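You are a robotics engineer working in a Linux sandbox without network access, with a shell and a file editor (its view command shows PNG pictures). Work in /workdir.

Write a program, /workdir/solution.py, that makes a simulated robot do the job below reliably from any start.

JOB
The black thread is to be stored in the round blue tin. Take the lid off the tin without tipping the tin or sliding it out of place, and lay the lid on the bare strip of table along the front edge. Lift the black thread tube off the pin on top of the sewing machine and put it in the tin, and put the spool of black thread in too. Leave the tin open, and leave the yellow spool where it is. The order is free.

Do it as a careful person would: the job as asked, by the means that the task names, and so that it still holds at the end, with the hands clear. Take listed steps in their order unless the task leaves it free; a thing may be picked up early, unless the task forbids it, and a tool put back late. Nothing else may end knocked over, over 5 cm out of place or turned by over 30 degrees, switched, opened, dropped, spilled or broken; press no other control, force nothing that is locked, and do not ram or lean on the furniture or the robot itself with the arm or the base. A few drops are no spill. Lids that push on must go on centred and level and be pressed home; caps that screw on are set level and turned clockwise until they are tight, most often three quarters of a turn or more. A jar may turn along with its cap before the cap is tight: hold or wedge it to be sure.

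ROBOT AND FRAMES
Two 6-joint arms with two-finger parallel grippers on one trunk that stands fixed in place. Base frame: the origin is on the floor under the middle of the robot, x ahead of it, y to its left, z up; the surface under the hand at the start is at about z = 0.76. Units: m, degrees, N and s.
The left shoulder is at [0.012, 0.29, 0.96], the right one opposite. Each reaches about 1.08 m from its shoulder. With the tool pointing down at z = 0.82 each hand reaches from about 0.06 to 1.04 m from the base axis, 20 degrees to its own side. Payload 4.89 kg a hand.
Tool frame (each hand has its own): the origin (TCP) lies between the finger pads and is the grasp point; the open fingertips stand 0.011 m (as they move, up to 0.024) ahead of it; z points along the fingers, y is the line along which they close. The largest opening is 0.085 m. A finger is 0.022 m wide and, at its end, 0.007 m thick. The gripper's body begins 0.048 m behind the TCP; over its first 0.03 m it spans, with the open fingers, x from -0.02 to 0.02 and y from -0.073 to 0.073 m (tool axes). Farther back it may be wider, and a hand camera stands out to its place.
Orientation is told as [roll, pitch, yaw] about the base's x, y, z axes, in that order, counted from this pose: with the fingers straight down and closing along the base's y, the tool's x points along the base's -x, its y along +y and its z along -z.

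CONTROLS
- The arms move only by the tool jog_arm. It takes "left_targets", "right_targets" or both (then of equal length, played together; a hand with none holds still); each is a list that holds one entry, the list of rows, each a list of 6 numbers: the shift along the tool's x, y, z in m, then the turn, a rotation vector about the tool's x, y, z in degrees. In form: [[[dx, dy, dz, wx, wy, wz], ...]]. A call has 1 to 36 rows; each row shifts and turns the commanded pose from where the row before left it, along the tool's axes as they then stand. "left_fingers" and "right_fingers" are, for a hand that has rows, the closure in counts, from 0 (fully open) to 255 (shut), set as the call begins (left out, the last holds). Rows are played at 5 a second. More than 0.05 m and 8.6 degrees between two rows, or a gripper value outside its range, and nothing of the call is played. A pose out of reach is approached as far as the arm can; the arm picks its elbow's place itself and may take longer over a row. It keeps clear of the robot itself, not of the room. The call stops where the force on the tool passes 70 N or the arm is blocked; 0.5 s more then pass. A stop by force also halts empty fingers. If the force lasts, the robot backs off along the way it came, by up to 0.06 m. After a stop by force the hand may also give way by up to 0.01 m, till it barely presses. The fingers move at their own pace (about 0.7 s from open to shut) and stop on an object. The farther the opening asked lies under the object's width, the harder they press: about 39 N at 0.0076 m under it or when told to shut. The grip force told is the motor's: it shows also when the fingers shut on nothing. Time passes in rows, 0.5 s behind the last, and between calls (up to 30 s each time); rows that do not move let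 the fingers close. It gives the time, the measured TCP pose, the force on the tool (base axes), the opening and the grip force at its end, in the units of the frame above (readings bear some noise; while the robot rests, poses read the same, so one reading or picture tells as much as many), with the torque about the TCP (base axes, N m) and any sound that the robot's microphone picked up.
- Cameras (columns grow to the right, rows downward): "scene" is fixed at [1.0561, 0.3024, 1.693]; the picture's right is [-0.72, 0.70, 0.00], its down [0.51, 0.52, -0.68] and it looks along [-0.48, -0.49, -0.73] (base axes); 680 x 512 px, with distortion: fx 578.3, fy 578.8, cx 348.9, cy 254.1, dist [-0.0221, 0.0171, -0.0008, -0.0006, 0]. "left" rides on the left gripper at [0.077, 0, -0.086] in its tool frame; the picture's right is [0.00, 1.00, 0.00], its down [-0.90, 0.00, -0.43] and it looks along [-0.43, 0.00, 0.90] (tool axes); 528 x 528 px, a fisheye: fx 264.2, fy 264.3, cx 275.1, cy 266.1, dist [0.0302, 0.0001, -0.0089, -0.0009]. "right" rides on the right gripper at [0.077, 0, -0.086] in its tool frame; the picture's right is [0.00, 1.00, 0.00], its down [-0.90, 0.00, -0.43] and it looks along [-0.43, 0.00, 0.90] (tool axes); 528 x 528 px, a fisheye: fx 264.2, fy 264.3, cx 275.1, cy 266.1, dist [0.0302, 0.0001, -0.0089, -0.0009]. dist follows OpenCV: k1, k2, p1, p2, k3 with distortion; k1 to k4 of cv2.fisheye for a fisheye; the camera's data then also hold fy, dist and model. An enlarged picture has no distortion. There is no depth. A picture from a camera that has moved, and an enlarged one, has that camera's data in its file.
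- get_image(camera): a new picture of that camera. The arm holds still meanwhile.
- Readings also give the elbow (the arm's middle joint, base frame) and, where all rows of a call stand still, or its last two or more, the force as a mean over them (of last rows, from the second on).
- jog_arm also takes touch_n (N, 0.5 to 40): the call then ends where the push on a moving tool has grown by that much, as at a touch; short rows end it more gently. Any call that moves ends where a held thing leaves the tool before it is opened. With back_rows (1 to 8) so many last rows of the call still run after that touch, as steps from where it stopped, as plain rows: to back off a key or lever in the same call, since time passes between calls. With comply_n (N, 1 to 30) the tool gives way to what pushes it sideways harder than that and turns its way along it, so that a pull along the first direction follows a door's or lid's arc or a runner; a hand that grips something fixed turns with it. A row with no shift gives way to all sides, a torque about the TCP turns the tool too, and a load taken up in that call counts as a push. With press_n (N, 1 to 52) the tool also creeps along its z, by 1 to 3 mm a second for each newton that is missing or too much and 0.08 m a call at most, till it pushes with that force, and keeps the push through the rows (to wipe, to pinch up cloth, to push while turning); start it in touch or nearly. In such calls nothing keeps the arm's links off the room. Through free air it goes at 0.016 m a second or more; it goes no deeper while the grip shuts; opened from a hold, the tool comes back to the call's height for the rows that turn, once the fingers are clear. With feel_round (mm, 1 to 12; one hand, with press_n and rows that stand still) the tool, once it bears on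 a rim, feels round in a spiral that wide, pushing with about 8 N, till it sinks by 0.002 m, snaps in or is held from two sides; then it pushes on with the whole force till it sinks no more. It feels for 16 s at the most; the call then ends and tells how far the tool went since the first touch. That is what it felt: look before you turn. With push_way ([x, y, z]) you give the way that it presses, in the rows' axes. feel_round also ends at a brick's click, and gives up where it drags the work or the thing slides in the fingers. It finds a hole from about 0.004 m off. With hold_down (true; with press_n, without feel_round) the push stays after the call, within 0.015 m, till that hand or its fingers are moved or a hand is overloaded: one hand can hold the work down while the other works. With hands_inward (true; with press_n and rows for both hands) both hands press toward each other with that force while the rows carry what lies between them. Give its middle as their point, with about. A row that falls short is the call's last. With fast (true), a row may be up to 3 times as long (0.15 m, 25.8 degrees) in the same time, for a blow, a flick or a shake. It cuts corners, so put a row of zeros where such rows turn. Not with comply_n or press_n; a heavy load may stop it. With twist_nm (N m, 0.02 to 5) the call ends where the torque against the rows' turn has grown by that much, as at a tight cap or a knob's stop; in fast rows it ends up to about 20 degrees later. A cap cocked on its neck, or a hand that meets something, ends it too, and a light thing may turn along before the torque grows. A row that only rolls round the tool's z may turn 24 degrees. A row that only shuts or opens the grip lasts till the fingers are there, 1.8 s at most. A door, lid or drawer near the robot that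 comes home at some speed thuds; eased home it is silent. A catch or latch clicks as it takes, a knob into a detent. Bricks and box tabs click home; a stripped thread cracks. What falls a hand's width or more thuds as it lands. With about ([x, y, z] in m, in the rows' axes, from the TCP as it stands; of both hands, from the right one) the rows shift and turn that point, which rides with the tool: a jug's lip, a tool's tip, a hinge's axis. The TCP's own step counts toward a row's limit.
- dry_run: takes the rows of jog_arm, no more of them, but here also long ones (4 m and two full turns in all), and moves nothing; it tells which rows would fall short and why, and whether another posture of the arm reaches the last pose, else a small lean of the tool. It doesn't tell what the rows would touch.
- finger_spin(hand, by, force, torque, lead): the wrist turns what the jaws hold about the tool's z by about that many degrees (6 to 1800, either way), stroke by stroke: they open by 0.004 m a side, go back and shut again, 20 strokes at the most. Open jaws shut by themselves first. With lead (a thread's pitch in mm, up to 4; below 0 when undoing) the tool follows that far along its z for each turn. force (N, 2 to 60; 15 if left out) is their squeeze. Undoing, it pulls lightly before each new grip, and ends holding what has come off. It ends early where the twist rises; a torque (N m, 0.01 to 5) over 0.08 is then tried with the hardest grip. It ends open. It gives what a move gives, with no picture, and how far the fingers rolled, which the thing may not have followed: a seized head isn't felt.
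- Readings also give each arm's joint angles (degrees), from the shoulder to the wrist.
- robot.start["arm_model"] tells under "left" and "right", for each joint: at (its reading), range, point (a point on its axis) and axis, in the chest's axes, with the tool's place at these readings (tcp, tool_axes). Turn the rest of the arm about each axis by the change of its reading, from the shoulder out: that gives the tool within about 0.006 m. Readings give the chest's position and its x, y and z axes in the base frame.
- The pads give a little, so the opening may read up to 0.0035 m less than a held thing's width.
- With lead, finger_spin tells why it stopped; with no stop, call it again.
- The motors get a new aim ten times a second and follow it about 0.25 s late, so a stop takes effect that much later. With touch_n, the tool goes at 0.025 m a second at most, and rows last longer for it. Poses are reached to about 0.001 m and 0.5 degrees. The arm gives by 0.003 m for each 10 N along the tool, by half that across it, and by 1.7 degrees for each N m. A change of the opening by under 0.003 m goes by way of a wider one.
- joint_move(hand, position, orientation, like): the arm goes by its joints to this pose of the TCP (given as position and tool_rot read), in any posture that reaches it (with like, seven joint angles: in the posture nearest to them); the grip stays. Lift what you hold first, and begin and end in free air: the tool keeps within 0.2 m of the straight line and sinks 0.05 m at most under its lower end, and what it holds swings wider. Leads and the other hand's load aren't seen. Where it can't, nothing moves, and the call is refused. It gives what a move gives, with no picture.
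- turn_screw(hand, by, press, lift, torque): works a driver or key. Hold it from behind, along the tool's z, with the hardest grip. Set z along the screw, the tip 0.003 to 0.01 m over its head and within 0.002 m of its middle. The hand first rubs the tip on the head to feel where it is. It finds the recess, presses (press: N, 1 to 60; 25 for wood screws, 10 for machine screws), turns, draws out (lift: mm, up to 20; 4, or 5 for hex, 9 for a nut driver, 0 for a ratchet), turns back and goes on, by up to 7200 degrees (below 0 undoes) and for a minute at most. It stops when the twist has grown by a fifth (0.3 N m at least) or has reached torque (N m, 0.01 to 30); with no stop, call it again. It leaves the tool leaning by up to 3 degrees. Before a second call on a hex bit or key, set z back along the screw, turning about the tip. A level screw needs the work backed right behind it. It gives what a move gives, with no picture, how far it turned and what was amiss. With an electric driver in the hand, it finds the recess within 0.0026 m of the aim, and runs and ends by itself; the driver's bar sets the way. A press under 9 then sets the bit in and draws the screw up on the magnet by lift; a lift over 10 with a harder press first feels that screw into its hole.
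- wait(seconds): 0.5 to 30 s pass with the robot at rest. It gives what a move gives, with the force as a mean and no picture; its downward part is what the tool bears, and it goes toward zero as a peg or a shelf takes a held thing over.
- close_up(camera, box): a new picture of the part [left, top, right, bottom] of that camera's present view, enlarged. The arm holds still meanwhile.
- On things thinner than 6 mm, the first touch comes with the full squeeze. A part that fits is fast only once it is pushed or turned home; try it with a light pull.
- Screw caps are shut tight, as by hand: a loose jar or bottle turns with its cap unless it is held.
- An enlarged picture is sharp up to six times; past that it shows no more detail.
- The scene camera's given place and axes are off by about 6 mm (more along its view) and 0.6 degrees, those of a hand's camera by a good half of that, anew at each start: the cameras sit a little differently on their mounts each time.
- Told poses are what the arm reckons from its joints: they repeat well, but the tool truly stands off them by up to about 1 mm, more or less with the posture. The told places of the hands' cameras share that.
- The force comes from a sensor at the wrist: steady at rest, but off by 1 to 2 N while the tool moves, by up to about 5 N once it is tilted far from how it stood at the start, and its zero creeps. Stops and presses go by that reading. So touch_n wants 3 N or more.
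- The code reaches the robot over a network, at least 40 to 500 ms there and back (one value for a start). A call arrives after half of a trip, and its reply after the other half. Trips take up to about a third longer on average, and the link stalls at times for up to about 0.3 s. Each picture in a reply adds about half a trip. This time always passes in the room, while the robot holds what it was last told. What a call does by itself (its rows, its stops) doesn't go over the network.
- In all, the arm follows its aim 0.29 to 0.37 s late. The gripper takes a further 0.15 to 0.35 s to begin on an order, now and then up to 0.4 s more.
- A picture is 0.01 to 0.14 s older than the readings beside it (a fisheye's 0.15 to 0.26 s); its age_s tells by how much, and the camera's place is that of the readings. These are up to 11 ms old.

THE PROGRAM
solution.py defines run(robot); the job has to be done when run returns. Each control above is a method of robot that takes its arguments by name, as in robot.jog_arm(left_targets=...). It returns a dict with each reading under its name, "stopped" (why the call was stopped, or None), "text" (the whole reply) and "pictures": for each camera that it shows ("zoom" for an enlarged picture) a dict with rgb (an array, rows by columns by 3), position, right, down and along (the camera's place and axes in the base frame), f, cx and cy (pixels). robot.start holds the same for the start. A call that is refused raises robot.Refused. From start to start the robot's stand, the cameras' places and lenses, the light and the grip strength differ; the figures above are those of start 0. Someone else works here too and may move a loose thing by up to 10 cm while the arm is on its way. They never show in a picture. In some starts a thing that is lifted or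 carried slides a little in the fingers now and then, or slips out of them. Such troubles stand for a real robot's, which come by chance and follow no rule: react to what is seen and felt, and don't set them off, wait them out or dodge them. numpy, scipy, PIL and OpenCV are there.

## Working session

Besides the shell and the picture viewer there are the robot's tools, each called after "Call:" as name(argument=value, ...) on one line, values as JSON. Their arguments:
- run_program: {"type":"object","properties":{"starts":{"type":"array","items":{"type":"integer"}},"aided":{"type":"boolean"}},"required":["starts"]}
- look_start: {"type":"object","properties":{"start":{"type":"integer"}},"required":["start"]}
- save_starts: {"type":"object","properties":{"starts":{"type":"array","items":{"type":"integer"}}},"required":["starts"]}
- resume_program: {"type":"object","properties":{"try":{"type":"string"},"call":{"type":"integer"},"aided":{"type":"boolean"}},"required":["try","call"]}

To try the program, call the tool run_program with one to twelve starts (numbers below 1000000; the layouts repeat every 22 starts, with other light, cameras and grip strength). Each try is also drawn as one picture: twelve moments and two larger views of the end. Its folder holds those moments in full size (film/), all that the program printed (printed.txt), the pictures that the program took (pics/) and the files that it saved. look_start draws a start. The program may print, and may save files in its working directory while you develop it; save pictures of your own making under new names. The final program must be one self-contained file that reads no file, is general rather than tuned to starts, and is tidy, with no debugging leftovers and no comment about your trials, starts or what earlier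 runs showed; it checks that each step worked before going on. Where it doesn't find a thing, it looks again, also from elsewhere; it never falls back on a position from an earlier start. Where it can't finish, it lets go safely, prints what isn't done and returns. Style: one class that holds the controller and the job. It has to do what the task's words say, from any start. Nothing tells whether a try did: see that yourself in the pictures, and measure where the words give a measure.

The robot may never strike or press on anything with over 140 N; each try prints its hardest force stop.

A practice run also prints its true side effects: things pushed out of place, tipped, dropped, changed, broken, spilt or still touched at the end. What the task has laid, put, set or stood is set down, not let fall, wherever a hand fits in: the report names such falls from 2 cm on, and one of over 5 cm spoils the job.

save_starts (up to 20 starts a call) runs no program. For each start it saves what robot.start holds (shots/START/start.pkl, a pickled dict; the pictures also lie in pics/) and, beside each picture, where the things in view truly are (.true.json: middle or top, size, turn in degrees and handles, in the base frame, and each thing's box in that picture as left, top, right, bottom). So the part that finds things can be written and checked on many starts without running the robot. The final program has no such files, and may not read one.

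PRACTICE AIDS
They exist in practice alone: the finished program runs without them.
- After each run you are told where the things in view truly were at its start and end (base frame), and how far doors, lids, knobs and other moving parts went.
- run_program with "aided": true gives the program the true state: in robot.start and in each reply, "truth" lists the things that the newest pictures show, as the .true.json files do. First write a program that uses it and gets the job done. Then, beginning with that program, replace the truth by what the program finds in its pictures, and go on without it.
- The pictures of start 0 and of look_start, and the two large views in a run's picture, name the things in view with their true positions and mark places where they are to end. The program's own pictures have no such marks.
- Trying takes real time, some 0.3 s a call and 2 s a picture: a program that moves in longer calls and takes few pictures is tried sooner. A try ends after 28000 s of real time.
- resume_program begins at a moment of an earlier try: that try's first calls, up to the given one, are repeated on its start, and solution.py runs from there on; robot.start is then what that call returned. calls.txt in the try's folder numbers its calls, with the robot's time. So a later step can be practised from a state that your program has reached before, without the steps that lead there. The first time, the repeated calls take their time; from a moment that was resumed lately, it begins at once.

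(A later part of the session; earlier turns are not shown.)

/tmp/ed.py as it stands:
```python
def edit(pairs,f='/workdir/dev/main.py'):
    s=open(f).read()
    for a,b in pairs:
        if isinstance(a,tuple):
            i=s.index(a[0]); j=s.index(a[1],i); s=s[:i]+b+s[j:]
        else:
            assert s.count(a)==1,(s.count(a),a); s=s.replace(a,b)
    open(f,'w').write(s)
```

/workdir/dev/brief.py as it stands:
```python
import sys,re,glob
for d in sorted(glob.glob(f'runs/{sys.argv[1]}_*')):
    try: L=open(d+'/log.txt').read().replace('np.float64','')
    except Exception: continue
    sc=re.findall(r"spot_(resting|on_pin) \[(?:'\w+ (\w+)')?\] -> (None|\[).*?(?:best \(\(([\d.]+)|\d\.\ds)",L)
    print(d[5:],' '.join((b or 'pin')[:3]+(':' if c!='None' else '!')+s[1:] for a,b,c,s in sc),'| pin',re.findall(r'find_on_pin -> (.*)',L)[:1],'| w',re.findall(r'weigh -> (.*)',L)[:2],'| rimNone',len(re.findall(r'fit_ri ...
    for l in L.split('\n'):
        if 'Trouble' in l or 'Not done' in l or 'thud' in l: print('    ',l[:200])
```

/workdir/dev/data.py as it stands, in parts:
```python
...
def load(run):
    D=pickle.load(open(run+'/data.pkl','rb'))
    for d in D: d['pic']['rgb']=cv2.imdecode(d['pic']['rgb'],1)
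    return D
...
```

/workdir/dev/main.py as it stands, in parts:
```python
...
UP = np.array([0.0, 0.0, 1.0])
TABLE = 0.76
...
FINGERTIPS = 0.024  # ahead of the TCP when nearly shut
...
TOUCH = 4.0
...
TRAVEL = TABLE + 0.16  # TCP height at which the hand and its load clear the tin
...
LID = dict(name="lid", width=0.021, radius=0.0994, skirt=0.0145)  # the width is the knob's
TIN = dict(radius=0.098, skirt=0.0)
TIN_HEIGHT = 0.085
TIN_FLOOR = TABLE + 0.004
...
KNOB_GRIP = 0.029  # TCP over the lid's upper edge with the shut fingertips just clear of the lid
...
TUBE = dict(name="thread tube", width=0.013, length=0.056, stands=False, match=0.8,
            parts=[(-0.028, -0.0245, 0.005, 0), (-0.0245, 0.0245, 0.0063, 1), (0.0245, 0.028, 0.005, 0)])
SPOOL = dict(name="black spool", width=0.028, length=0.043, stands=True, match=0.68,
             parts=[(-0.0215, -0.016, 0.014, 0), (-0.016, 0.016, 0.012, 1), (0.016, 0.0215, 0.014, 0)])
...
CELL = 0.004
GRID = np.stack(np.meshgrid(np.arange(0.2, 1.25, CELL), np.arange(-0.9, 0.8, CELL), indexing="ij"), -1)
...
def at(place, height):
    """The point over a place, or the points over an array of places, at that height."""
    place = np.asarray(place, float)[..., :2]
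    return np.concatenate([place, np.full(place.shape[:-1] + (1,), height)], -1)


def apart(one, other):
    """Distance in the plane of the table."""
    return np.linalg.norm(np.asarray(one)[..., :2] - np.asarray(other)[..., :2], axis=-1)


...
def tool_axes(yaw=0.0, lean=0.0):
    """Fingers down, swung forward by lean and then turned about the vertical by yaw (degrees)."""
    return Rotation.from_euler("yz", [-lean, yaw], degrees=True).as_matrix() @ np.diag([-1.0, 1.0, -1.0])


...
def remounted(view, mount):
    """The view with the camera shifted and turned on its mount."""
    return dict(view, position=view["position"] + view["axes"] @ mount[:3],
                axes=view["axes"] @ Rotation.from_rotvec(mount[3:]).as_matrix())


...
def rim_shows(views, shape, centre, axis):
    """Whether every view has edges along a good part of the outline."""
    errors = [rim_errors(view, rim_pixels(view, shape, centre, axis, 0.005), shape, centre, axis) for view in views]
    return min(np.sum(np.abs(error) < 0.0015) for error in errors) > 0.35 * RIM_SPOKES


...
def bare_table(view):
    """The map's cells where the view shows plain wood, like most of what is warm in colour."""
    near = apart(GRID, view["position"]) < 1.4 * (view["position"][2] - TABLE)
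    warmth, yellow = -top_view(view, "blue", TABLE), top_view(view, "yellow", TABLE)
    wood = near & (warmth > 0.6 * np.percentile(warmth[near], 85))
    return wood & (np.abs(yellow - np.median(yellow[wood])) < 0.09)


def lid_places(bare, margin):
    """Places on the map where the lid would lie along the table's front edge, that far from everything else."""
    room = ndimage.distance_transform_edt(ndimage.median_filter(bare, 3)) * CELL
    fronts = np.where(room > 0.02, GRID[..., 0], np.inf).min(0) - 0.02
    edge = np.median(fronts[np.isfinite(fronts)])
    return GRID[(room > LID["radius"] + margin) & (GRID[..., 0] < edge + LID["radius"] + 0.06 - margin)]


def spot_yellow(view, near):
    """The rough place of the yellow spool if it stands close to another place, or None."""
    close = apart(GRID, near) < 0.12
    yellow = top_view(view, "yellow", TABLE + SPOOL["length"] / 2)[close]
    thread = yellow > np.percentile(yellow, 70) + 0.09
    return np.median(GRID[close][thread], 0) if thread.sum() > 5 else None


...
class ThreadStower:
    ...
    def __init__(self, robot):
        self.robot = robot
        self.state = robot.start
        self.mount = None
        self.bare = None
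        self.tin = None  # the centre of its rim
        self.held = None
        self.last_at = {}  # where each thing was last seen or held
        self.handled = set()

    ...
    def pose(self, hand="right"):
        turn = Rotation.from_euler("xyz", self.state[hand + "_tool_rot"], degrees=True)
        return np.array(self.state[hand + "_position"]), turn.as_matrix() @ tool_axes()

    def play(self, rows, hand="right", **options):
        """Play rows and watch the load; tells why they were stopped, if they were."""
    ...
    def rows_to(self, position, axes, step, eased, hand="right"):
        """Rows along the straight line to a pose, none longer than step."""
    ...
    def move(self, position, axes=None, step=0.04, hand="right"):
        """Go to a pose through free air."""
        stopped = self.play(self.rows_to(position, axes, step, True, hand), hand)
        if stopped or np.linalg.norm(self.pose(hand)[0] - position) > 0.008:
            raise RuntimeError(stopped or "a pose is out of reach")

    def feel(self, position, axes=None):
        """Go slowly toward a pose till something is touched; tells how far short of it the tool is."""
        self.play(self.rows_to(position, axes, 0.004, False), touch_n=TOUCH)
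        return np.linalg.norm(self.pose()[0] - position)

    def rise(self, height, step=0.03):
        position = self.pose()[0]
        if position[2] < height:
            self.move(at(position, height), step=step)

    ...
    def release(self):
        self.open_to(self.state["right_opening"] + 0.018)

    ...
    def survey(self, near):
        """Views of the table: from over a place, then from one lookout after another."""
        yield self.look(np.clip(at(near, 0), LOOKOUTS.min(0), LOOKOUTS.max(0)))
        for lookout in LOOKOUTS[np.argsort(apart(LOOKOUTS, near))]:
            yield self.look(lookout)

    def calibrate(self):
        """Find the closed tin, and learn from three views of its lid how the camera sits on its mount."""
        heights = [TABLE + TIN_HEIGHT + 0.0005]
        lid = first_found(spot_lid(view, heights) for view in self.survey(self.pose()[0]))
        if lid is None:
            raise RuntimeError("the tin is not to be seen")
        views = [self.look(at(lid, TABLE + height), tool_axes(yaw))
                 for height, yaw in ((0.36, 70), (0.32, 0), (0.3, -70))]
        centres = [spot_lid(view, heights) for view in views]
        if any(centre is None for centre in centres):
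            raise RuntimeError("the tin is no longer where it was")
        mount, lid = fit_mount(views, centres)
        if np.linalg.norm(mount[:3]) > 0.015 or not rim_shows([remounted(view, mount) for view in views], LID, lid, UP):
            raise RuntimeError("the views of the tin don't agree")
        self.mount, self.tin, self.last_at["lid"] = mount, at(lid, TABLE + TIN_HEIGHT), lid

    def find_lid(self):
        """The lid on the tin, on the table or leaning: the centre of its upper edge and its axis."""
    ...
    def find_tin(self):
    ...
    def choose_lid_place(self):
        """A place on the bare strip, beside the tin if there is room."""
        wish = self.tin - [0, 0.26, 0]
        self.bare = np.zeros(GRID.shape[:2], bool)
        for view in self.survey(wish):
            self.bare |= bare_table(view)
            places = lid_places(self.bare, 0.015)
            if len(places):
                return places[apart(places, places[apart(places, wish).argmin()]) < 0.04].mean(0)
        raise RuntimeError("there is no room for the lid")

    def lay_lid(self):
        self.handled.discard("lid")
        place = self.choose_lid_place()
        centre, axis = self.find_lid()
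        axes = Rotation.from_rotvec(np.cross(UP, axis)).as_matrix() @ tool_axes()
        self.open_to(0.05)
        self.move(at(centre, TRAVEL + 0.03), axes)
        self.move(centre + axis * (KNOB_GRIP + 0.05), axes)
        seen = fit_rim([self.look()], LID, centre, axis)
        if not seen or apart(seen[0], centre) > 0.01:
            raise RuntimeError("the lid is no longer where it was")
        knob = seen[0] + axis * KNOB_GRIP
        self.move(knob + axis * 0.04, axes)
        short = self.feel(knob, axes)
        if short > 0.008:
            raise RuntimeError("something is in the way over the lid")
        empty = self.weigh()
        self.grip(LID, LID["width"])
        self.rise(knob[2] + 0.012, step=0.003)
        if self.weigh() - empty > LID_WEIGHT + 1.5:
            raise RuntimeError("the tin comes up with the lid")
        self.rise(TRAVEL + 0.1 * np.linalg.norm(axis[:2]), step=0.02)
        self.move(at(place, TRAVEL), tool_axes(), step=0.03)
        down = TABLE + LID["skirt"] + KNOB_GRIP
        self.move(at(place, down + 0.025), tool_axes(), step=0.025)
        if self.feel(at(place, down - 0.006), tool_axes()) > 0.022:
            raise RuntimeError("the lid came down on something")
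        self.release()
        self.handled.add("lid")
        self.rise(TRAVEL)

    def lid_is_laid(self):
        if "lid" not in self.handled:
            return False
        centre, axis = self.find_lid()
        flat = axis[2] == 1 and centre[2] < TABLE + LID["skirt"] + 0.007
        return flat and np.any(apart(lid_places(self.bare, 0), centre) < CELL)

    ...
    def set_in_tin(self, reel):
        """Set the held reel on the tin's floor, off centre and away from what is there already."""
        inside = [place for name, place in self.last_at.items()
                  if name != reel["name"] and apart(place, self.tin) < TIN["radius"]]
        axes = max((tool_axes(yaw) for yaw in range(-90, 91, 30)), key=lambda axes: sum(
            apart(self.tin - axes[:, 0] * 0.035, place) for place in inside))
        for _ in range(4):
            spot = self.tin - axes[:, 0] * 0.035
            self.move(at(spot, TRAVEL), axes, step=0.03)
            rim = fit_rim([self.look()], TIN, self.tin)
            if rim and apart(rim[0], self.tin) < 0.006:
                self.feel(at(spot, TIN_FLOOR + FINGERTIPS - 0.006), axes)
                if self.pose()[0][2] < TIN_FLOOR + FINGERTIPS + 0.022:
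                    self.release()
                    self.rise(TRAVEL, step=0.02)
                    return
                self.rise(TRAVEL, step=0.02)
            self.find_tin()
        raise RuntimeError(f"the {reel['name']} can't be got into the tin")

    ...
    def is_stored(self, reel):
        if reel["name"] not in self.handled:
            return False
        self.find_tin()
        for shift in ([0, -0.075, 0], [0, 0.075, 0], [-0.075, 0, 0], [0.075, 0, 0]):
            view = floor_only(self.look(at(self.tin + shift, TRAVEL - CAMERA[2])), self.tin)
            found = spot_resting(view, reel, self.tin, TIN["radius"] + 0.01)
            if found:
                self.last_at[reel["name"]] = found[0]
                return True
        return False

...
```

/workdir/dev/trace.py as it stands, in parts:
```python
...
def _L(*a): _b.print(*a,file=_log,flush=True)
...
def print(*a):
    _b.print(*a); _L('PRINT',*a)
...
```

```bash
cd /workdir && python - <<'EOF'
import sys; sys.path.insert(0,'/tmp')
from ed import edit
edit([
('parts=[(-0.028, -0.0245, 0.005, 0), (-0.0245, 0.0245, 0.0063, 1), (0.0245, 0.028, 0.005, 0)])','parts=[(-0.028, -0.025, 0.005, 0), (-0.025, 0.025, 0.0064, 1), (0.025, 0.028, 0.005, 0)])'),
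('match=0.68','match=0.66'),
(('def lid_places','def spot_yellow'),'''def lid_places(bare, tin, margin):
    """Places on the map where the lid would lie along the table's front edge, that far from everything else."""
    room = ndimage.distance_transform_edt(ndimage.median_filter(bare, 3) & (apart(GRID, tin) > TIN["radius"])) * CELL
    fronts = np.where(room > 0.02, GRID[..., 0], np.inf).min(0) - 0.02
    edge = np.median(fronts[np.isfinite(fronts)])
    return GRID[(room > LID["radius"] + margin) & (GRID[..., 0] < edge + LID["radius"] + 0.05 - margin)]


'''),
('''        self.bare = None
''','''        self.bare = np.zeros(GRID.shape[:2], bool)
'''),
('''        if np.linalg.norm(mount[:3]) > 0.015 or not rim_shows([remounted(view, mount) for view in views], LID, lid, UP):
            raise RuntimeError("the views of the tin don't agree")
        self.mount, self.tin, self.last_at["lid"] = mount, at(lid, TABLE + TIN_HEIGHT), lid
''','''        views = [remounted(view, mount) for view in views]
        if np.linalg.norm(mount[:3]) > 0.015 or not rim_shows(views, LID, lid, UP):
            raise RuntimeError("the views of the tin don't agree")
        self.mount, self.tin, self.last_at["lid"] = mount, at(lid, TABLE + TIN_HEIGHT), lid
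        self.bare = np.any([bare_table(view) for view in views], 0)
'''),
('''        self.bare = np.zeros(GRID.shape[:2], bool)
        for view in self.survey(wish):
            self.bare |= bare_table(view)
            places = lid_places(self.bare, 0.015)
''','''        for view in self.survey(wish):
            self.bare |= bare_table(view)
            places = lid_places(self.bare, self.tin, 0.015)
'''),
('lid_places(self.bare, 0)','lid_places(self.bare, self.tin, 0)'),
('''        place = self.choose_lid_place()
        centre, axis = self.find_lid()
''','''        centre, axis = self.find_lid()
        if axis[2] == 1 and abs(centre[2] - self.tin[2]) < 0.005:
            self.tin = at(centre, self.tin[2])
        place = self.choose_lid_place()
'''),
('''    def feel(self, position, axes=None):
        """Go slowly toward a pose till something is touched; tells how far short of it the tool is."""
        self.play(self.rows_to(position, axes, 0.004, False), touch_n=TOUCH)
        return np.linalg.norm(self.pose()[0] - position)
''','''    def feel(self, position, axes=None, step=0.004):
        """Go slowly toward a pose till something is touched; tells how far short of it the tool is."""
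        self.play(self.rows_to(position, axes, step, False), touch_n=TOUCH)
        return np.linalg.norm(self.pose()[0] - position)

    def set_down(self, position, axes):
        """Lower the load till it rests at about that pose, and let go; tells whether it got there.

        A first touch may be only the edge of a tilted load, so the hand feels on till it sinks no more.
        """
        below = position - UP * 0.008
        short = self.feel(below, axes)
        if short > 0.045:
            return False
        for _ in range(6):
            before, short = short, self.feel(below, axes, step=0.002)
            if before - short < 0.001:
                break
        if short > 0.025:
            return False
        self.release()
        return True
'''),
('''        down = TABLE + LID["skirt"] + KNOB_GRIP
        self.move(at(place, down + 0.025), tool_axes(), step=0.025)
        if self.feel(at(place, down - 0.006), tool_axes()) > 0.022:
            raise RuntimeError("the lid came down on something")
        self.release()
''','''        down = at(place, TABLE + LID["skirt"] + KNOB_GRIP)
        self.move(down + UP * 0.04, tool_axes(), step=0.025)
        if not self.set_down(down, tool_axes()):
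            raise RuntimeError("the lid came down on something")
'''),
('''            if rim and apart(rim[0], self.tin) < 0.006:
                self.feel(at(spot, TIN_FLOOR + FINGERTIPS - 0.006), axes)
                if self.pose()[0][2] < TIN_FLOOR + FINGERTIPS + 0.022:
                    self.release()
                    self.rise(TRAVEL, step=0.02)
                    return
                self.rise(TRAVEL, step=0.02)
            self.find_tin()
''','''            in_place = rim and apart(rim[0], self.tin) < 0.006
            done = in_place and self.set_down(at(spot, TIN_FLOOR + FINGERTIPS + 0.002), axes)
            self.rise(TRAVEL, step=0.02)
            if done:
                return
            self.find_tin()
'''),
('([0, -0.075, 0], [0, 0.075, 0], [-0.075, 0, 0], [0.075, 0, 0])','([-0.075, 0, 0], [0, -0.075, 0], [0.075, 0, 0], [0, 0.075, 0])'),
])
EOF
cat > dev/inject.py <<'EOF'

import os as _os, re as _re
# start number -> (thing, index of jog call after the grip, share of its rows played before the drop)
PLAN={200:('thread tube',0,.95),201:('thread tube',1,.5),202:('thread tube',2,.3),203:('thread tube',2,.55),
      204:('black spool',0,.9),205:('black spool',1,.42),206:('lid',2,.38),207:('lid',2,.5)}
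def inject(r,job):
    m=_re.search(r'start(\d+)',_os.getcwd()); _L('cwd',_os.getcwd())
    key=int(m.group(1)) if m else None
    if key is None:
        key=KEYS.get(tuple(r.start['right_position']))
    plan=PLAN.get(key); st=dict(n=0,done=plan is None)
    def hook(s,name,k):
        if st['done'] or name!='jog_arm' or not job.held or job.held['name']!=plan[0]: return
        if st['n']==plan[1]:
            rows=k['right_targets'][0]; cut=max(1,int(len(rows)*plan[2]))
            s.r.jog_arm(right_targets=[rows[:cut]])
            rep=s.r.jog_arm(right_targets=[[[0]*6]],right_fingers=int(255*(1-(job.held['width']+.012)/.0853)))
            _L('DROP at',rep['right_position'],rep['right_tool_rot'])
            k['right_targets']=[[[0]*6]*3]; k['right_fingers']=255; k.pop('touch_n',None); st['done']=True
        st['n']+=1
    r.hook=hook
KEYS={}
EOF
cat > /tmp/keys.py <<'EOF'
import pickle,glob
print('KEYS=',{tuple(pickle.load(open(f,'rb'))['right_position']):int(f.split('/')[1]) for f in glob.glob('shots/2??/start.pkl')})
EOF
```

```text
(no output)
```

Call:
save_starts(starts=[200,201,202,203,204,205,206,207,208,209,210,211,212,213,214,215])

```text
shots/200: start.pkl, pics/000_scene.true.json, pics/000_right.true.json, pics/000_left.true.json
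shots/201: start.pkl, pics/000_scene.true.json, pics/000_right.true.json, pics/000_left.true.json
shots/202: start.pkl, pics/000_scene.true.json, pics/000_right.true.json, pics/000_left.true.json
shots/203: start.pkl, pics/000_scene.true.json, pics/000_right.true.json, pics/000_left.true.json
shots/204: start.pkl, pics/000_scene.true.json, pics/000_right.true.json, pics/000_left.true.json
shots/205: start.pkl, pics/000_scene.true.json, pics/000_right.true.json, pics/000_left.true.json
shots/206: start.pkl, pics/000_scene.true.json, pics/000_right.true.json, pics/000_left.true.json
shots/207: start.pkl, pics/000_scene.true.json, pics/000_right.true.json, pics/000_left.true.json
shots/208: start.pkl, pics/000_scene.true.json, pics/000_right.true.json, pics/000_left.true.json
shots/209: start.pkl, pics/000_scene.true.json, pics/000_right.true.json, pics/000_left.true.json
shots/210: start.pkl, pics/000_scene.true.json, pics/000_right.true.json, pics/000_left.true.json
shots/211: start.pkl, pics/000_scene.true.json, pics/000_right.true.json, pics/000_left.true.json
shots/212: start.pkl, pics/000_scene.true.json, pics/000_right.true.json, pics/000_left.true.json
shots/213: start.pkl, pics/000_scene.true.json, pics/000_right.true.json, pics/000_left.true.json
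shots/214: start.pkl, pics/000_scene.true.json, pics/000_right.true.json, pics/000_left.true.json
shots/215: start.pkl, pics/000_scene.true.json, pics/000_right.true.json, pics/000_left.true.json
```

```bash
cd /workdir && python /tmp/keys.py > dev/keys.py && cat dev/main.py dev/trace.py dev/inject.py dev/keys.py > solution.py && python -c "import ast;ast.parse(open('solution.py').read())"
```

```text
(no output)
```

Call:
run_program(starts=[200,201,202,203,204,205,206,207], aided=true)

```text
start 200: the program ran to its end; ended at 276 s after 129 calls; force stops 0; side effects: none; picture: runs/011_start200/film.png
truly, at the start (base frame, m): trimmings tin middle [0.505, -0.14, 0.802], turned -90.0 degrees; thread tube middle [0.939, -0.118, 0.965], turned -90.0 degrees; thread spool middle [0.525, 0.11, 0.781], turned -90.0 degrees; lid middle [0.505, -0.14, 0.848], turned -90.0 degrees; thread spool middle [0.485, 0.23, 0.781], turned -90.0 degrees
truly, at the end (base frame, m): trimmings tin middle [0.505, -0.14, 0.802], turned -90.0 degrees; thread tube middle [0.506, -0.174, 0.77], turned -179.0 degrees; thread spool middle [0.506, -0.104, 0.785], turned 0.0 degrees; lid middle [0.505, -0.409, 0.777], turned -89.0 degrees; pink cloth scrap middle [0.692, -0.358, 0.761], its own corners [[0.638, -0.426, 0.76], [0.739, -0.432, 0.765], [0.747, -0.293, 0.761], [0.647, -0.285, 0.761]], 100% lying open; stitch length lever middle [0.895, -0.254, 0.878], slid to 0.008 (shut 0.0, open 0.045)
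truly, parts that move: stitch length lever slides from 0 (shut) to 45 (open) mm: 8 at the start, 8 to 8 on the way, 8 at the end; hand wheel turns from 0 (shut) to 360 (open) degrees: 0 at the start, 0 to 0 on the way, 0 at the end; motor pedal turns from 0 (shut) to 12 (open) degrees: -0 at the start, -0 to -0 on the way, -0 at the end; winder spindle turns from 0 (shut) to 360 (open) degrees: 0 at the start, 0 to 0 on the way, 0 at the end; bobbin winder latch slides from 0 (shut) to 8 (open) mm: 0 at the start, 0 to 0 on the way, 0 at the end; foot pressure knob turns from 0 (shut) to 300 (open) degrees: 0 at the start, 0 to 0 on the way, 0 at the end; winder tyre turns from 0 (shut) to 360 (open) degrees: 0 at the start, 0 to 0 on the way, 0 at the end; thread take-up lever slides from -8 (shut) to 20 (open) mm: -0.2 at the start, -0.2 to -0.2 on the way, -0.2 at the end
Trouble: the thread tube slipped out of the fingers.
Done: the lid lies on the front strip, and the tube and the black spool are in the open tin.

start 201: the program ran to its end; ended at 448 s after 232 calls; force stops 0; side effects: none; picture: runs/011_start201/film.png
truly, at the start (base frame, m): trimmings tin middle [0.555, -0.14, 0.802], turned -90.0 degrees; thread tube middle [0.989, -0.118, 0.965], turned -90.0 degrees; thread spool middle [0.575, 0.11, 0.781], turned -90.0 degrees; lid middle [0.555, -0.14, 0.848], turned -90.0 degrees
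truly, at the end (base frame, m): trimmings tin middle [0.555, -0.139, 0.802], turned -90.0 degrees; thread tube middle [0.556, -0.101, 0.77], turned -1.0 degrees; thread spool middle [0.555, -0.173, 0.785], turned 180.0 degrees; lid middle [0.555, -0.404, 0.777], turned -90.0 degrees; pink cloth scrap middle [0.742, -0.358, 0.761], its own corners [[0.688, -0.426, 0.76], [0.789, -0.432, 0.765], [0.797, -0.293, 0.761], [0.697, -0.285, 0.761]], 100% lying open; stitch length lever middle [0.945, -0.254, 0.878], slid to 0.008 (shut 0.0, open 0.045)
truly, parts that move: stitch length lever slides from 0 (shut) to 45 (open) mm: 8 at the start, 8 to 8 on the way, 8 at the end; motor pedal turns from 0 (shut) to 12 (open) degrees: -0 at the start, -0 to -0 on the way, -0 at the end; hand wheel turns from 0 (shut) to 360 (open) degrees: 0 at the start, 0 to 0 on the way, 0 at the end; thread take-up lever slides from -8 (shut) to 20 (open) mm: -0.2 at the start, -0.2 to -0.2 on the way, -0.2 at the end; foot pressure knob turns from 0 (shut) to 300 (open) degrees: 0 at the start, 0 to 0 on the way, 0 at the end; thread tension dial turns from 0 (shut) to 240 (open) degrees: 120 at the start, 120 to 120 on the way, 120 at the end; needle bar slides from -2 (shut) to 32 (open) mm: -0.2 at the start, -0.2 to -0.2 on the way, -0.2 at the end; bobbin winder latch slides from 0 (shut) to 8 (open) mm: 0 at the start, 0 to 0 on the way, 0 at the end
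Trouble: the thread tube slipped out of the fingers.
Trouble: a pose is out of reach.
Trouble: a pose is out of reach.
Trouble: a pose is out of reach.
Done: the lid lies on the front strip, and the tube and the black spool are in the open tin.

start 202: the program ran to its end; ended at 255 s after 138 calls; force stops 0; side effects: none; picture: runs/011_start202/film.png
truly, at the start (base frame, m): trimmings tin middle [0.455, -0.14, 0.802], turned -90.0 degrees; thread tube middle [0.889, -0.118, 0.965], turned -90.0 degrees; thread spool middle [0.475, 0.11, 0.781], turned -90.0 degrees; lid middle [0.455, -0.14, 0.848], turned -90.0 degrees
truly, at the end (base frame, m): trimmings tin middle [0.455, -0.14, 0.802], turned -90.0 degrees; thread tube middle [0.455, -0.174, 0.77], turned 0.0 degrees; thread spool middle [0.456, -0.107, 0.785], turned 0.0 degrees; lid middle [0.454, -0.405, 0.777], turned -90.0 degrees; pink cloth scrap middle [0.642, -0.358, 0.761], its own corners [[0.588, -0.425, 0.76], [0.69, -0.432, 0.765], [0.697, -0.292, 0.761], [0.597, -0.285, 0.761]], 100% lying open; stitch length lever middle [0.845, -0.253, 0.878], slid to 0.008 (shut 0.0, open 0.045)
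truly, parts that move: stitch length lever slides from 0 (shut) to 45 (open) mm: 8 at the start, 8 to 8 on the way, 8 at the end; motor pedal turns from 0 (shut) to 12 (open) degrees: -0 at the start, -0 to -0 on the way, -0 at the end; hand wheel turns from 0 (shut) to 360 (open) degrees: 0 at the start, 0 to 0 on the way, 0 at the end; thread take-up lever slides from -8 (shut) to 20 (open) mm: -0.2 at the start, -0.2 to -0.2 on the way, -0.2 at the end; foot pressure knob turns from 0 (shut) to 300 (open) degrees: 0 at the start, 0 to 0 on the way, 0 at the end; thread tension dial turns from 0 (shut) to 240 (open) degrees: 120 at the start, 120 to 120 on the way, 120 at the end; needle bar slides from -2 (shut) to 32 (open) mm: -0.2 at the start, -0.2 to -0.2 on the way, -0.2 at the end; bobbin winder latch slides from 0 (shut) to 8 (open) mm: 0 at the start, 0 to 0 on the way, 0 at the end
Trouble: the thread tube slipped out of the fingers.
Done: the lid lies on the front strip, and the tube and the black spool are in the open tin.

start 203: the program ran to its end; ended at 282 s after 138 calls; force stops 0; side effects: none; picture: runs/011_start203/film.png
truly, at the start (base frame, m): trimmings tin middle [0.505, -0.14, 0.802], turned -90.0 degrees; thread tube middle [0.939, -0.118, 0.965], turned -90.0 degrees; thread spool middle [0.525, 0.11, 0.781], turned -90.0 degrees; lid middle [0.505, -0.14, 0.848], turned -90.0 degrees; pink cloth scrap middle [0.692, -0.358, 0.761], its own corners [[0.638, -0.425, 0.76], [0.74, -0.432, 0.765], [0.747, -0.292, 0.761], [0.647, -0.285, 0.761]], 100% lying open; blue denim patch middle [0.687, -0.495, 0.762], its own corners [[0.64, -0.553, 0.761], [0.724, -0.552, 0.763], [0.732, -0.438, 0.761], [0.649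, -0.439, 0.762]], 100% lying open
truly, at the end (base frame, m): trimmings tin middle [0.505, -0.139, 0.802], turned -90.0 degrees; thread tube middle [0.506, -0.174, 0.77], turned 0.0 degrees; thread spool middle [0.507, -0.103, 0.785], turned -6.0 degrees; lid middle [0.504, -0.405, 0.777], turned -90.0 degrees; pink cloth scrap middle [0.692, -0.358, 0.761], its own corners [[0.638, -0.425, 0.76], [0.74, -0.432, 0.765], [0.747, -0.292, 0.761], [0.647, -0.285, 0.761]], 100% lying open; stitch length lever middle [0.895, -0.253, 0.878], slid to 0.008 (shut 0.0, open 0.045)
truly, parts that move: motor pedal turns from 0 (shut) to 12 (open) degrees: -0 at the start, -0 to -0 on the way, -0 at the end; hand wheel turns from 0 (shut) to 360 (open) degrees: 0 at the start, 0 to 0 on the way, 0 at the end; stitch length lever slides from 0 (shut) to 45 (open) mm: 8 at the start, 8 to 8 on the way, 8 at the end; foot pressure knob turns from 0 (shut) to 300 (open) degrees: 0 at the start, 0 to 0 on the way, 0 at the end; thread tension dial turns from 0 (shut) to 240 (open) degrees: 120 at the start, 120 to 120 on the way, 120 at the end; needle bar slides from -2 (shut) to 32 (open) mm: -0.2 at the start, -0.2 to -0.2 on the way, -0.2 at the end; thread take-up lever slides from -8 (shut) to 20 (open) mm: -0.2 at the start, -0.2 to -0.2 on the way, -0.2 at the end; presser foot slides from 0 (shut) to 9 (open) mm: -0 at the start, -0 to -0 on the way, -0 at the end
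Trouble: the thread tube slipped out of the fingers.
Done: the lid lies on the front strip, and the tube and the black spool are in the open tin.

start 204: the program ran to its end; ended at 345 s after 230 calls; force stops 0; side effects: spool black was dropped, not set down; thread spool was let fall 12 cm into its place; picture: runs/011_start204/film.png
truly, at the start (base frame, m): trimmings tin middle [0.555, -0.14, 0.802], turned -90.0 degrees; thread tube middle [0.989, -0.118, 0.965], turned -90.0 degrees; thread spool middle [0.575, 0.11, 0.781], turned -90.0 degrees; lid middle [0.555, -0.14, 0.848], turned -90.0 degrees
truly, at the end (base frame, m): trimmings tin middle [0.555, -0.141, 0.802], turned -90.0 degrees; thread tube middle [0.556, -0.173, 0.77], turned 180.0 degrees; thread spool middle [0.574, 0.109, 0.781], turned -90.0 degrees; thread tension dial middle [0.988, -0.02, 0.904], turned to 120.0 degrees (shut 0.0, open 240.0); needle bar middle [0.987, -0.036, 0.847], slid to -0.0002 (shut -0.002, open 0.032); thread spool middle [0.535, 0.23, 0.781], turned -90.0 degrees; pink cloth scrap middle [0.742, -0.358, 0.761], its own corners [[0.688, -0.425, 0.76], [0.79, -0.432, 0.765], [0.797, -0.292, 0.761], [0.697, -0.285, 0.761]], 100% lying open; lid middle [0.554, -0.406, 0.777], turned -90.0 degrees
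truly, parts that move: stitch length lever slides from 0 (shut) to 45 (open) mm: 8 at the start, 8 to 8 on the way, 8 at the end; motor pedal turns from 0 (shut) to 12 (open) degrees: -0 at the start, -0 to -0 on the way, -0 at the end; thread take-up lever slides from -8 (shut) to 20 (open) mm: -0.2 at the start, -0.2 to -0.2 on the way, -0.2 at the end; foot pressure knob turns from 0 (shut) to 300 (open) degrees: 0 at the start, 0 to 0 on the way, 0 at the end; thread tension dial turns from 0 (shut) to 240 (open) degrees: 120 at the start, 120 to 120 on the way, 120 at the end; needle bar slides from -2 (shut) to 32 (open) mm: -0.2 at the start, -0.2 to -0.2 on the way, -0.2 at the end; hand wheel turns from 0 (shut) to 360 (open) degrees: 0 at the start, 0 to 0 on the way, 0 at the end; bobbin winder latch slides from 0 (shut) to 8 (open) mm: 0 at the start, 0 to 0 on the way, 0 at the end
Trouble: the tin comes up with the lid.
Trouble: the black spool slipped out of the fingers.
Trouble: a pose is out of reach.
Trouble: a pose is out of reach.
Trouble: a pose is out of reach.
Trouble: a pose is out of reach.
Trouble: a pose is out of reach.
Not done: put the black spool in the tin.

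start 205: the program ran to its end; ended at 287 s after 139 calls; force stops 0; side effects: none; picture: runs/011_start205/film.png
truly, at the start (base frame, m): trimmings tin middle [0.455, -0.14, 0.802], turned -90.0 degrees; thread tube middle [0.889, -0.118, 0.965], turned -90.0 degrees; thread spool middle [0.475, 0.11, 0.781], turned -90.0 degrees; lid middle [0.455, -0.14, 0.848], turned -90.0 degrees
truly, at the end (base frame, m): trimmings tin middle [0.455, -0.14, 0.802], turned -90.0 degrees; thread tube middle [0.459, -0.173, 0.77], turned 180.0 degrees; thread spool middle [0.456, -0.105, 0.785], turned 30.0 degrees; lid middle [0.455, -0.408, 0.777], turned -90.0 degrees; pink cloth scrap middle [0.642, -0.358, 0.761], its own corners [[0.588, -0.425, 0.76], [0.69, -0.432, 0.765], [0.697, -0.292, 0.761], [0.597, -0.285, 0.761]], 100% lying open; stitch length lever middle [0.845, -0.253, 0.878], slid to 0.008 (shut 0.0, open 0.045)
truly, parts that move: stitch length lever slides from 0 (shut) to 45 (open) mm: 8 at the start, 8 to 8 on the way, 8 at the end; hand wheel turns from 0 (shut) to 360 (open) degrees: 0 at the start, 0 to 0 on the way, 0 at the end; motor pedal turns from 0 (shut) to 12 (open) degrees: -0 at the start, -0 to -0 on the way, -0 at the end; winder spindle turns from 0 (shut) to 360 (open) degrees: 0 at the start, 0 to 0 on the way, 0 at the end; bobbin winder latch slides from 0 (shut) to 8 (open) mm: 0 at the start, 0 to 0 on the way, 0 at the end; winder tyre turns from 0 (shut) to 360 (open) degrees: 0 at the start, 0 to 0 on the way, 0 at the end; thread take-up lever slides from -8 (shut) to 20 (open) mm: -0.2 at the start, -0.2 to -0.2 on the way, -0.2 at the end; foot pressure knob turns from 0 (shut) to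 300 (open) degrees: 0 at the start, 0 to 0 on the way, 0 at the end
Trouble: the black spool slipped out of the fingers.
Done: the lid lies on the front strip, and the tube and the black spool are in the open tin.

start 206: the program ran to its end; ended at 240 s after 128 calls; force stops 0; side effects: none; picture: runs/011_start206/film.png
truly, at the start (base frame, m): trimmings tin middle [0.505, -0.14, 0.802], turned -90.0 degrees; thread tube middle [0.939, -0.118, 0.965], turned -90.0 degrees; thread spool middle [0.525, 0.11, 0.781], turned -90.0 degrees; lid middle [0.505, -0.14, 0.848], turned -90.0 degrees; pink cloth scrap middle [0.692, -0.358, 0.761], its own corners [[0.638, -0.426, 0.76], [0.739, -0.432, 0.765], [0.747, -0.293, 0.761], [0.647, -0.285, 0.761]], 100% lying open
truly, at the end (base frame, m): trimmings tin middle [0.505, -0.141, 0.802], turned -90.0 degrees; thread tube middle [0.509, -0.174, 0.77], turned -180.0 degrees; thread spool middle [0.507, -0.105, 0.785], turned 0.0 degrees; lid middle [0.503, -0.406, 0.777], turned -90.0 degrees; pink cloth scrap middle [0.692, -0.358, 0.761], its own corners [[0.638, -0.426, 0.76], [0.739, -0.432, 0.765], [0.747, -0.293, 0.761], [0.647, -0.285, 0.761]], 100% lying open; stitch length lever middle [0.895, -0.254, 0.878], slid to 0.008 (shut 0.0, open 0.045)
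truly, parts that move: stitch length lever slides from 0 (shut) to 45 (open) mm: 8 at the start, 8 to 8 on the way, 8 at the end; hand wheel turns from 0 (shut) to 360 (open) degrees: 0 at the start, 0 to 0 on the way, 0 at the end; motor pedal turns from 0 (shut) to 12 (open) degrees: -0 at the start, -0 to -0 on the way, -0 at the end; winder spindle turns from 0 (shut) to 360 (open) degrees: 0 at the start, 0 to 0 on the way, 0 at the end; bobbin winder latch slides from 0 (shut) to 8 (open) mm: 0 at the start, 0 to 0 on the way, 0 at the end; winder tyre turns from 0 (shut) to 360 (open) degrees: 0 at the start, 0 to 0 on the way, 0 at the end; foot pressure knob turns from 0 (shut) to 300 (open) degrees: 0 at the start, 0 to 0 on the way, 0 at the end; thread take-up lever slides from -8 (shut) to 20 (open) mm: -0.2 at the start, -0.2 to -0.2 on the way, -0.2 at the end
Trouble: the lid slipped out of the fingers.
Done: the lid lies on the front strip, and the tube and the black spool are in the open tin.

start 207: the program ran to its end; ended at 269 s after 124 calls; force stops 0; side effects: none; picture: runs/011_start207/film.png
truly, at the start (base frame, m): trimmings tin middle [0.555, -0.14, 0.802], turned -90.0 degrees; thread tube middle [0.989, -0.118, 0.965], turned -90.0 degrees; thread spool middle [0.575, 0.11, 0.781], turned -90.0 degrees; thread spool middle [0.535, 0.23, 0.781], turned -90.0 degrees; lid middle [0.555, -0.14, 0.848], turned -90.0 degrees
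truly, at the end (base frame, m): trimmings tin middle [0.555, -0.14, 0.802], turned -90.0 degrees; thread tube middle [0.556, -0.174, 0.77], turned 180.0 degrees; thread spool middle [0.555, -0.103, 0.785], turned 0.0 degrees; lid middle [0.555, -0.406, 0.777], turned -90.0 degrees; pink cloth scrap middle [0.742, -0.358, 0.761], its own corners [[0.688, -0.426, 0.76], [0.789, -0.432, 0.765], [0.797, -0.293, 0.761], [0.697, -0.285, 0.761]], 100% lying open
truly, parts that move: motor pedal turns from 0 (shut) to 12 (open) degrees: -0 at the start, -0 to -0 on the way, -0 at the end; hand wheel turns from 0 (shut) to 360 (open) degrees: 0 at the start, 0 to 0 on the way, 0 at the end; thread take-up lever slides from -8 (shut) to 20 (open) mm: -0.2 at the start, -0.2 to -0.2 on the way, -0.2 at the end; foot pressure knob turns from 0 (shut) to 300 (open) degrees: 0 at the start, 0 to 0 on the way, 0 at the end; thread tension dial turns from 0 (shut) to 240 (open) degrees: 120 at the start, 120 to 120 on the way, 120 at the end; stitch length lever slides from 0 (shut) to 45 (open) mm: 8 at the start, 8 to 8 on the way, 8 at the end; needle bar slides from -2 (shut) to 32 (open) mm: -0.2 at the start, -0.2 to -0.2 on the way, -0.2 at the end; presser foot slides from 0 (shut) to 9 (open) mm: -0 at the start, -0 to -0 on the way, -0 at the end
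Trouble: the lid slipped out of the fingers.
Done: the lid lies on the front strip, and the tube and the black spool are in the open tin.
```

```bash
cd /workdir && python dev/brief.py 011 | cut -c1-260 | grep -v PRINT; grep -h DROP runs/011*/log.txt; for s in 201 204; do echo; echo $s; grep -B4 "out of reach" runs/011_start$s/log.txt | head -12 | sed 's/np.float64//g' | cut -c1-200; done; grep -B12 "comes up" runs/011_start204/log.txt | cut -c1-150
```

```text
011_start200 pin:.97 pin:.97 tub!.22 tub! tub! tub! pin:.96 pin:.96 tub! tub:.92 spo:.88 spo:.92 spo:.85 tub!.43 tub:.91 spo:.86 | pin ['[0.9377, -0.1177, 0.9632]'] | w ['-0.35', '1.5'] | rimNone 0 | touch ['0.8084', '0.8084', '0.7901', '0.7901', '0.7925', '0.
011_start201 pin:.97 pin:.97 tub! tub! tub! tub! pin!.69 pin!.67 pin!.54 tub!.54 tub!.53 tub!.76 tub! tub!.2 tub! tub! tub! pin!.78 pin!.66 pin!.53 tub!.53 tub!.53 tub! tub! tub!.2 tub! tub! tub! spo:.89 spo:.94 spo:.89 tub!.36 tub!.36 tub!.54 tub!.51 pin!.78 
011_start202 pin:.96 pin:.97 tub! tub! tub! tub! pin!.69 pin!.67 pin!.51 tub!.76 tub!.78 tub:.84 tub:.89 tub:.9 spo:.89 spo:.91 spo:.83 tub:.89 spo:.83 | pin ['[0.8881, -0.1179, 0.964]'] | w ['-0.06', '1.94'] | rimNone 0 | touch ['0.8031', '0.803', '0.7884', '
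011_start203 pin:.96 pin:.97 tub!.23 tub! tub! tub! pin:.82 pin! pin! pin!.75 pin!.52 tub:.83 tub:.91 tub:.83 spo:.86 spo:.92 spo:.82 tub:.84 spo:.83 | pin ['[0.9383, -0.1176, 0.9639]'] | w ['0.07', '1.6'] | rimNone 0 | touch ['0.8029', '0.8029', '0.789', '0.7
011_start204 pin:.92 pin:.96 tub! tub:.94 spo:.87 spo:.93 spo! spo!.45 spo!.55 spo! spo:.79 spo!.43 spo!.48 spo!.55 spo! spo! spo! spo! spo!.47 spo!.55 spo! tub! tub:.84 spo! spo!.47 spo!.54 spo! spo! spo! spo! spo!.48 spo!.55 spo! spo! spo! spo! spo!.47 spo!.
011_start205 pin:.98 pin:.97 tub! tub:.91 spo:.9 spo:.94 spo!.45 spo!.49 spo!.56 spo! spo! spo! spo:.79 spo:.92 spo:.95 spo:.85 tub:.8 spo:.85 | pin ['[0.885, -0.1195, 0.9638]'] | w ['-0.3', '1.43'] | rimNone 0 | touch ['0.804', '0.8039', '0.792', '0.7919', '0
011_start206 pin:.95 pin:.95 tub!.23 tub:.94 spo:.88 spo:.93 spo:.78 tub!.39 tub:.96 spo:.85 | pin ['[0.9411, -0.1183, 0.9631]'] | w ['-0.09', '1.07'] | rimNone 0 | touch ['0.8026', '0.8025', '0.7881', '0.7881', '0.7923', '0.7923']
011_start207 pin:.96 pin:.97 tub:.82 spo:.86 spo:.93 spo:.83 tub:.81 spo:.86 | pin ['[0.9862, -0.1181, 0.9612]'] | w ['-0.48', '0.6'] | rimNone 0 | touch ['0.8037', '0.8036', '0.7875', '0.7875', '0.7948', '0.7948']
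DROP at [0.9298, -0.1177, 1.0349] [0.2, -74.8, -0.2]
DROP at [0.9042, -0.1175, 1.0347] [0.7, -75.0, -0.5]
DROP at [0.6828, -0.1278, 1.0159] [19.7, -62.5, -32.0]
DROP at [0.6238, -0.1506, 0.9705] [17.9, -30.1, -61.5]
DROP at [0.575, 0.1094, 0.9173] [-0.1, 0.2, 0.1]
DROP at [0.4689, 0.0379, 0.9201] [0.0, 0.1, 29.4]
DROP at [0.5044, -0.2155, 0.92] [-0.2, -0.2, -0.3]
DROP at [0.5527, -0.2734, 0.9199] [-0.1, 0.1, 0.4]

201
  #79 t=154.9 jog_ [0.6967, -0.3503, 1.0352] [-0.1, 0.0, -0.1] F=[-0.1, 0.4, 0.0] o=0.0   
  #80 pic [('s tin', [0.555, -0.139, 0.802], 0), (' tube', [0.881, -0.103, 0.769], 95), ('spool', [0.575, 0.11, 0.781], 0), ('lid', [0.555, -0.404, 0.777], 0)]
      spot_resting ['thread tube'] -> None  0.0s
  #81 t=160.2 jog_ [0.6956, 0.1669, 1.0336] [0.5, 0.0, -0.1] F=[-0.5, 0.1, 0.2] o=0.0   
PRINT Trouble: a pose is out of reach.
--
  #108 t=206.7 jog_ [0.6975, -0.3501, 1.0338] [0.1, 0.0, -0.2] F=[-0.2, -0.4, 0.2] o=0.0   
  #109 pic [('s tin', [0.555, -0.139, 0.802], 0), (' tube', [0.881, -0.103, 0.769], 95), ('spool', [0.575, 0.11, 0.781], 0), ('lid', [0.555, -0.404, 0.777], 0)]
      spot_resting ['thread tube'] -> None  0.0s
  #110 t=212.1 jog_ [0.694, 0.1678, 1.0323] [-0.2, -0.1, 0.3] F=[0.3, -0.7, 0.0] o=0.0   
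PRINT Trouble: a pose is out of reach.
--

204
== find_on_table -> [[0.8266, 0.1391, 0.774], [0.9975, -0.0708, 0.0]]
      choose_grip ['black spool'] -> [[0.8266, 0.1391, 0.7855], '<(3, 3)>', 0.028]  0.0s
  #116 t=201.3 jog_ [0.6504, 0.1101, 1.0343] [0.2, -0.2, 0.0] F=[-0.7, -0.6, -0.3] o=0.0521   
  #117 t=203.3 jog_ [0.7625, 0.1278, 0.9599] [0.0, -0.1, -2.4] F=[-1.2, -0.3, 0.6] o=0.0521   
PRINT Trouble: a pose is out of reach.
--
  #134 t=224.9 jog_ [0.698, 0.05, 1.0346] [-0.1, -0.1, -0.1] F=[-0.5, 0.0, -0.2] o=0.0521   
  #135 pic [('s tin', [0.555, -0.141, 0.802], 0), (' tube', [0.556, -0.173, 0.77], 90), ('spool', [0.574, 0.109, 0.781], 0), ('spool', [0.535, 0.23, 0.781], 0)]
      spot_resting ['black spool'] -> None  0.0s
  #136 t=227.7 jog_ [0.6961, 0.1652, 1.0339] [0.2, 0.0, 0.0] F=[0.2, 0.8, -0.6] o=0.0521   
PRINT Trouble: a pose is out of reach.
--
  #21 pic [('s tin', [0.555, -0.14, 0.802], 0), (' tube', [0.989, -0.118, 0.965], 0), ('spool', [0.575, 0.11, 0.781], 0), ('lid', [0.555, -0.14, 0.848
      fit_rim ['lid'] -> [[0.5552, -0.1409, 0.8451], [0.0, 0.0, 1.0]]  0.0s
  #22 t=37.9 jog_ [0.554, -0.1405, 0.9141] [0.0, 0.1, 0.0] F=[-0.7, 0.0, 0.3] o=0.05   
  #23 t=40.8 jog_ [0.5558, -0.1405, 0.8747] [0.0, 0.1, 0.0] F=[-0.3, -0.1, 1.1] o=0.05 touch  
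== weigh []
  #24 t=42.0 wait [0.5558, -0.1405, 0.8748] [0.0, 0.1, 0.0] F=[-0.8, 0.1, 1.0] o=0.05   
== weigh -> -1.28
  #25 t=43.4 jog_ [0.5558, -0.1405, 0.8744] [0.0, 0.1, 0.0] F=[0.1, 0.7, 0.2] o=0.0212  : pop 
  #26 t=45.7 jog_ [0.5557, -0.1408, 0.8861] [0.0, 0.1, 0.0] F=[-0.1, -0.3, -1.7] o=0.0212   
== weigh []
  #27 t=46.9 wait [0.5558, -0.1408, 0.8861] [0.0, 0.1, 0.0] F=[0.2, -0.3, -2.0] o=0.0212   
== weigh -> 1.84
PRINT Trouble: the tin comes up with the lid.
```

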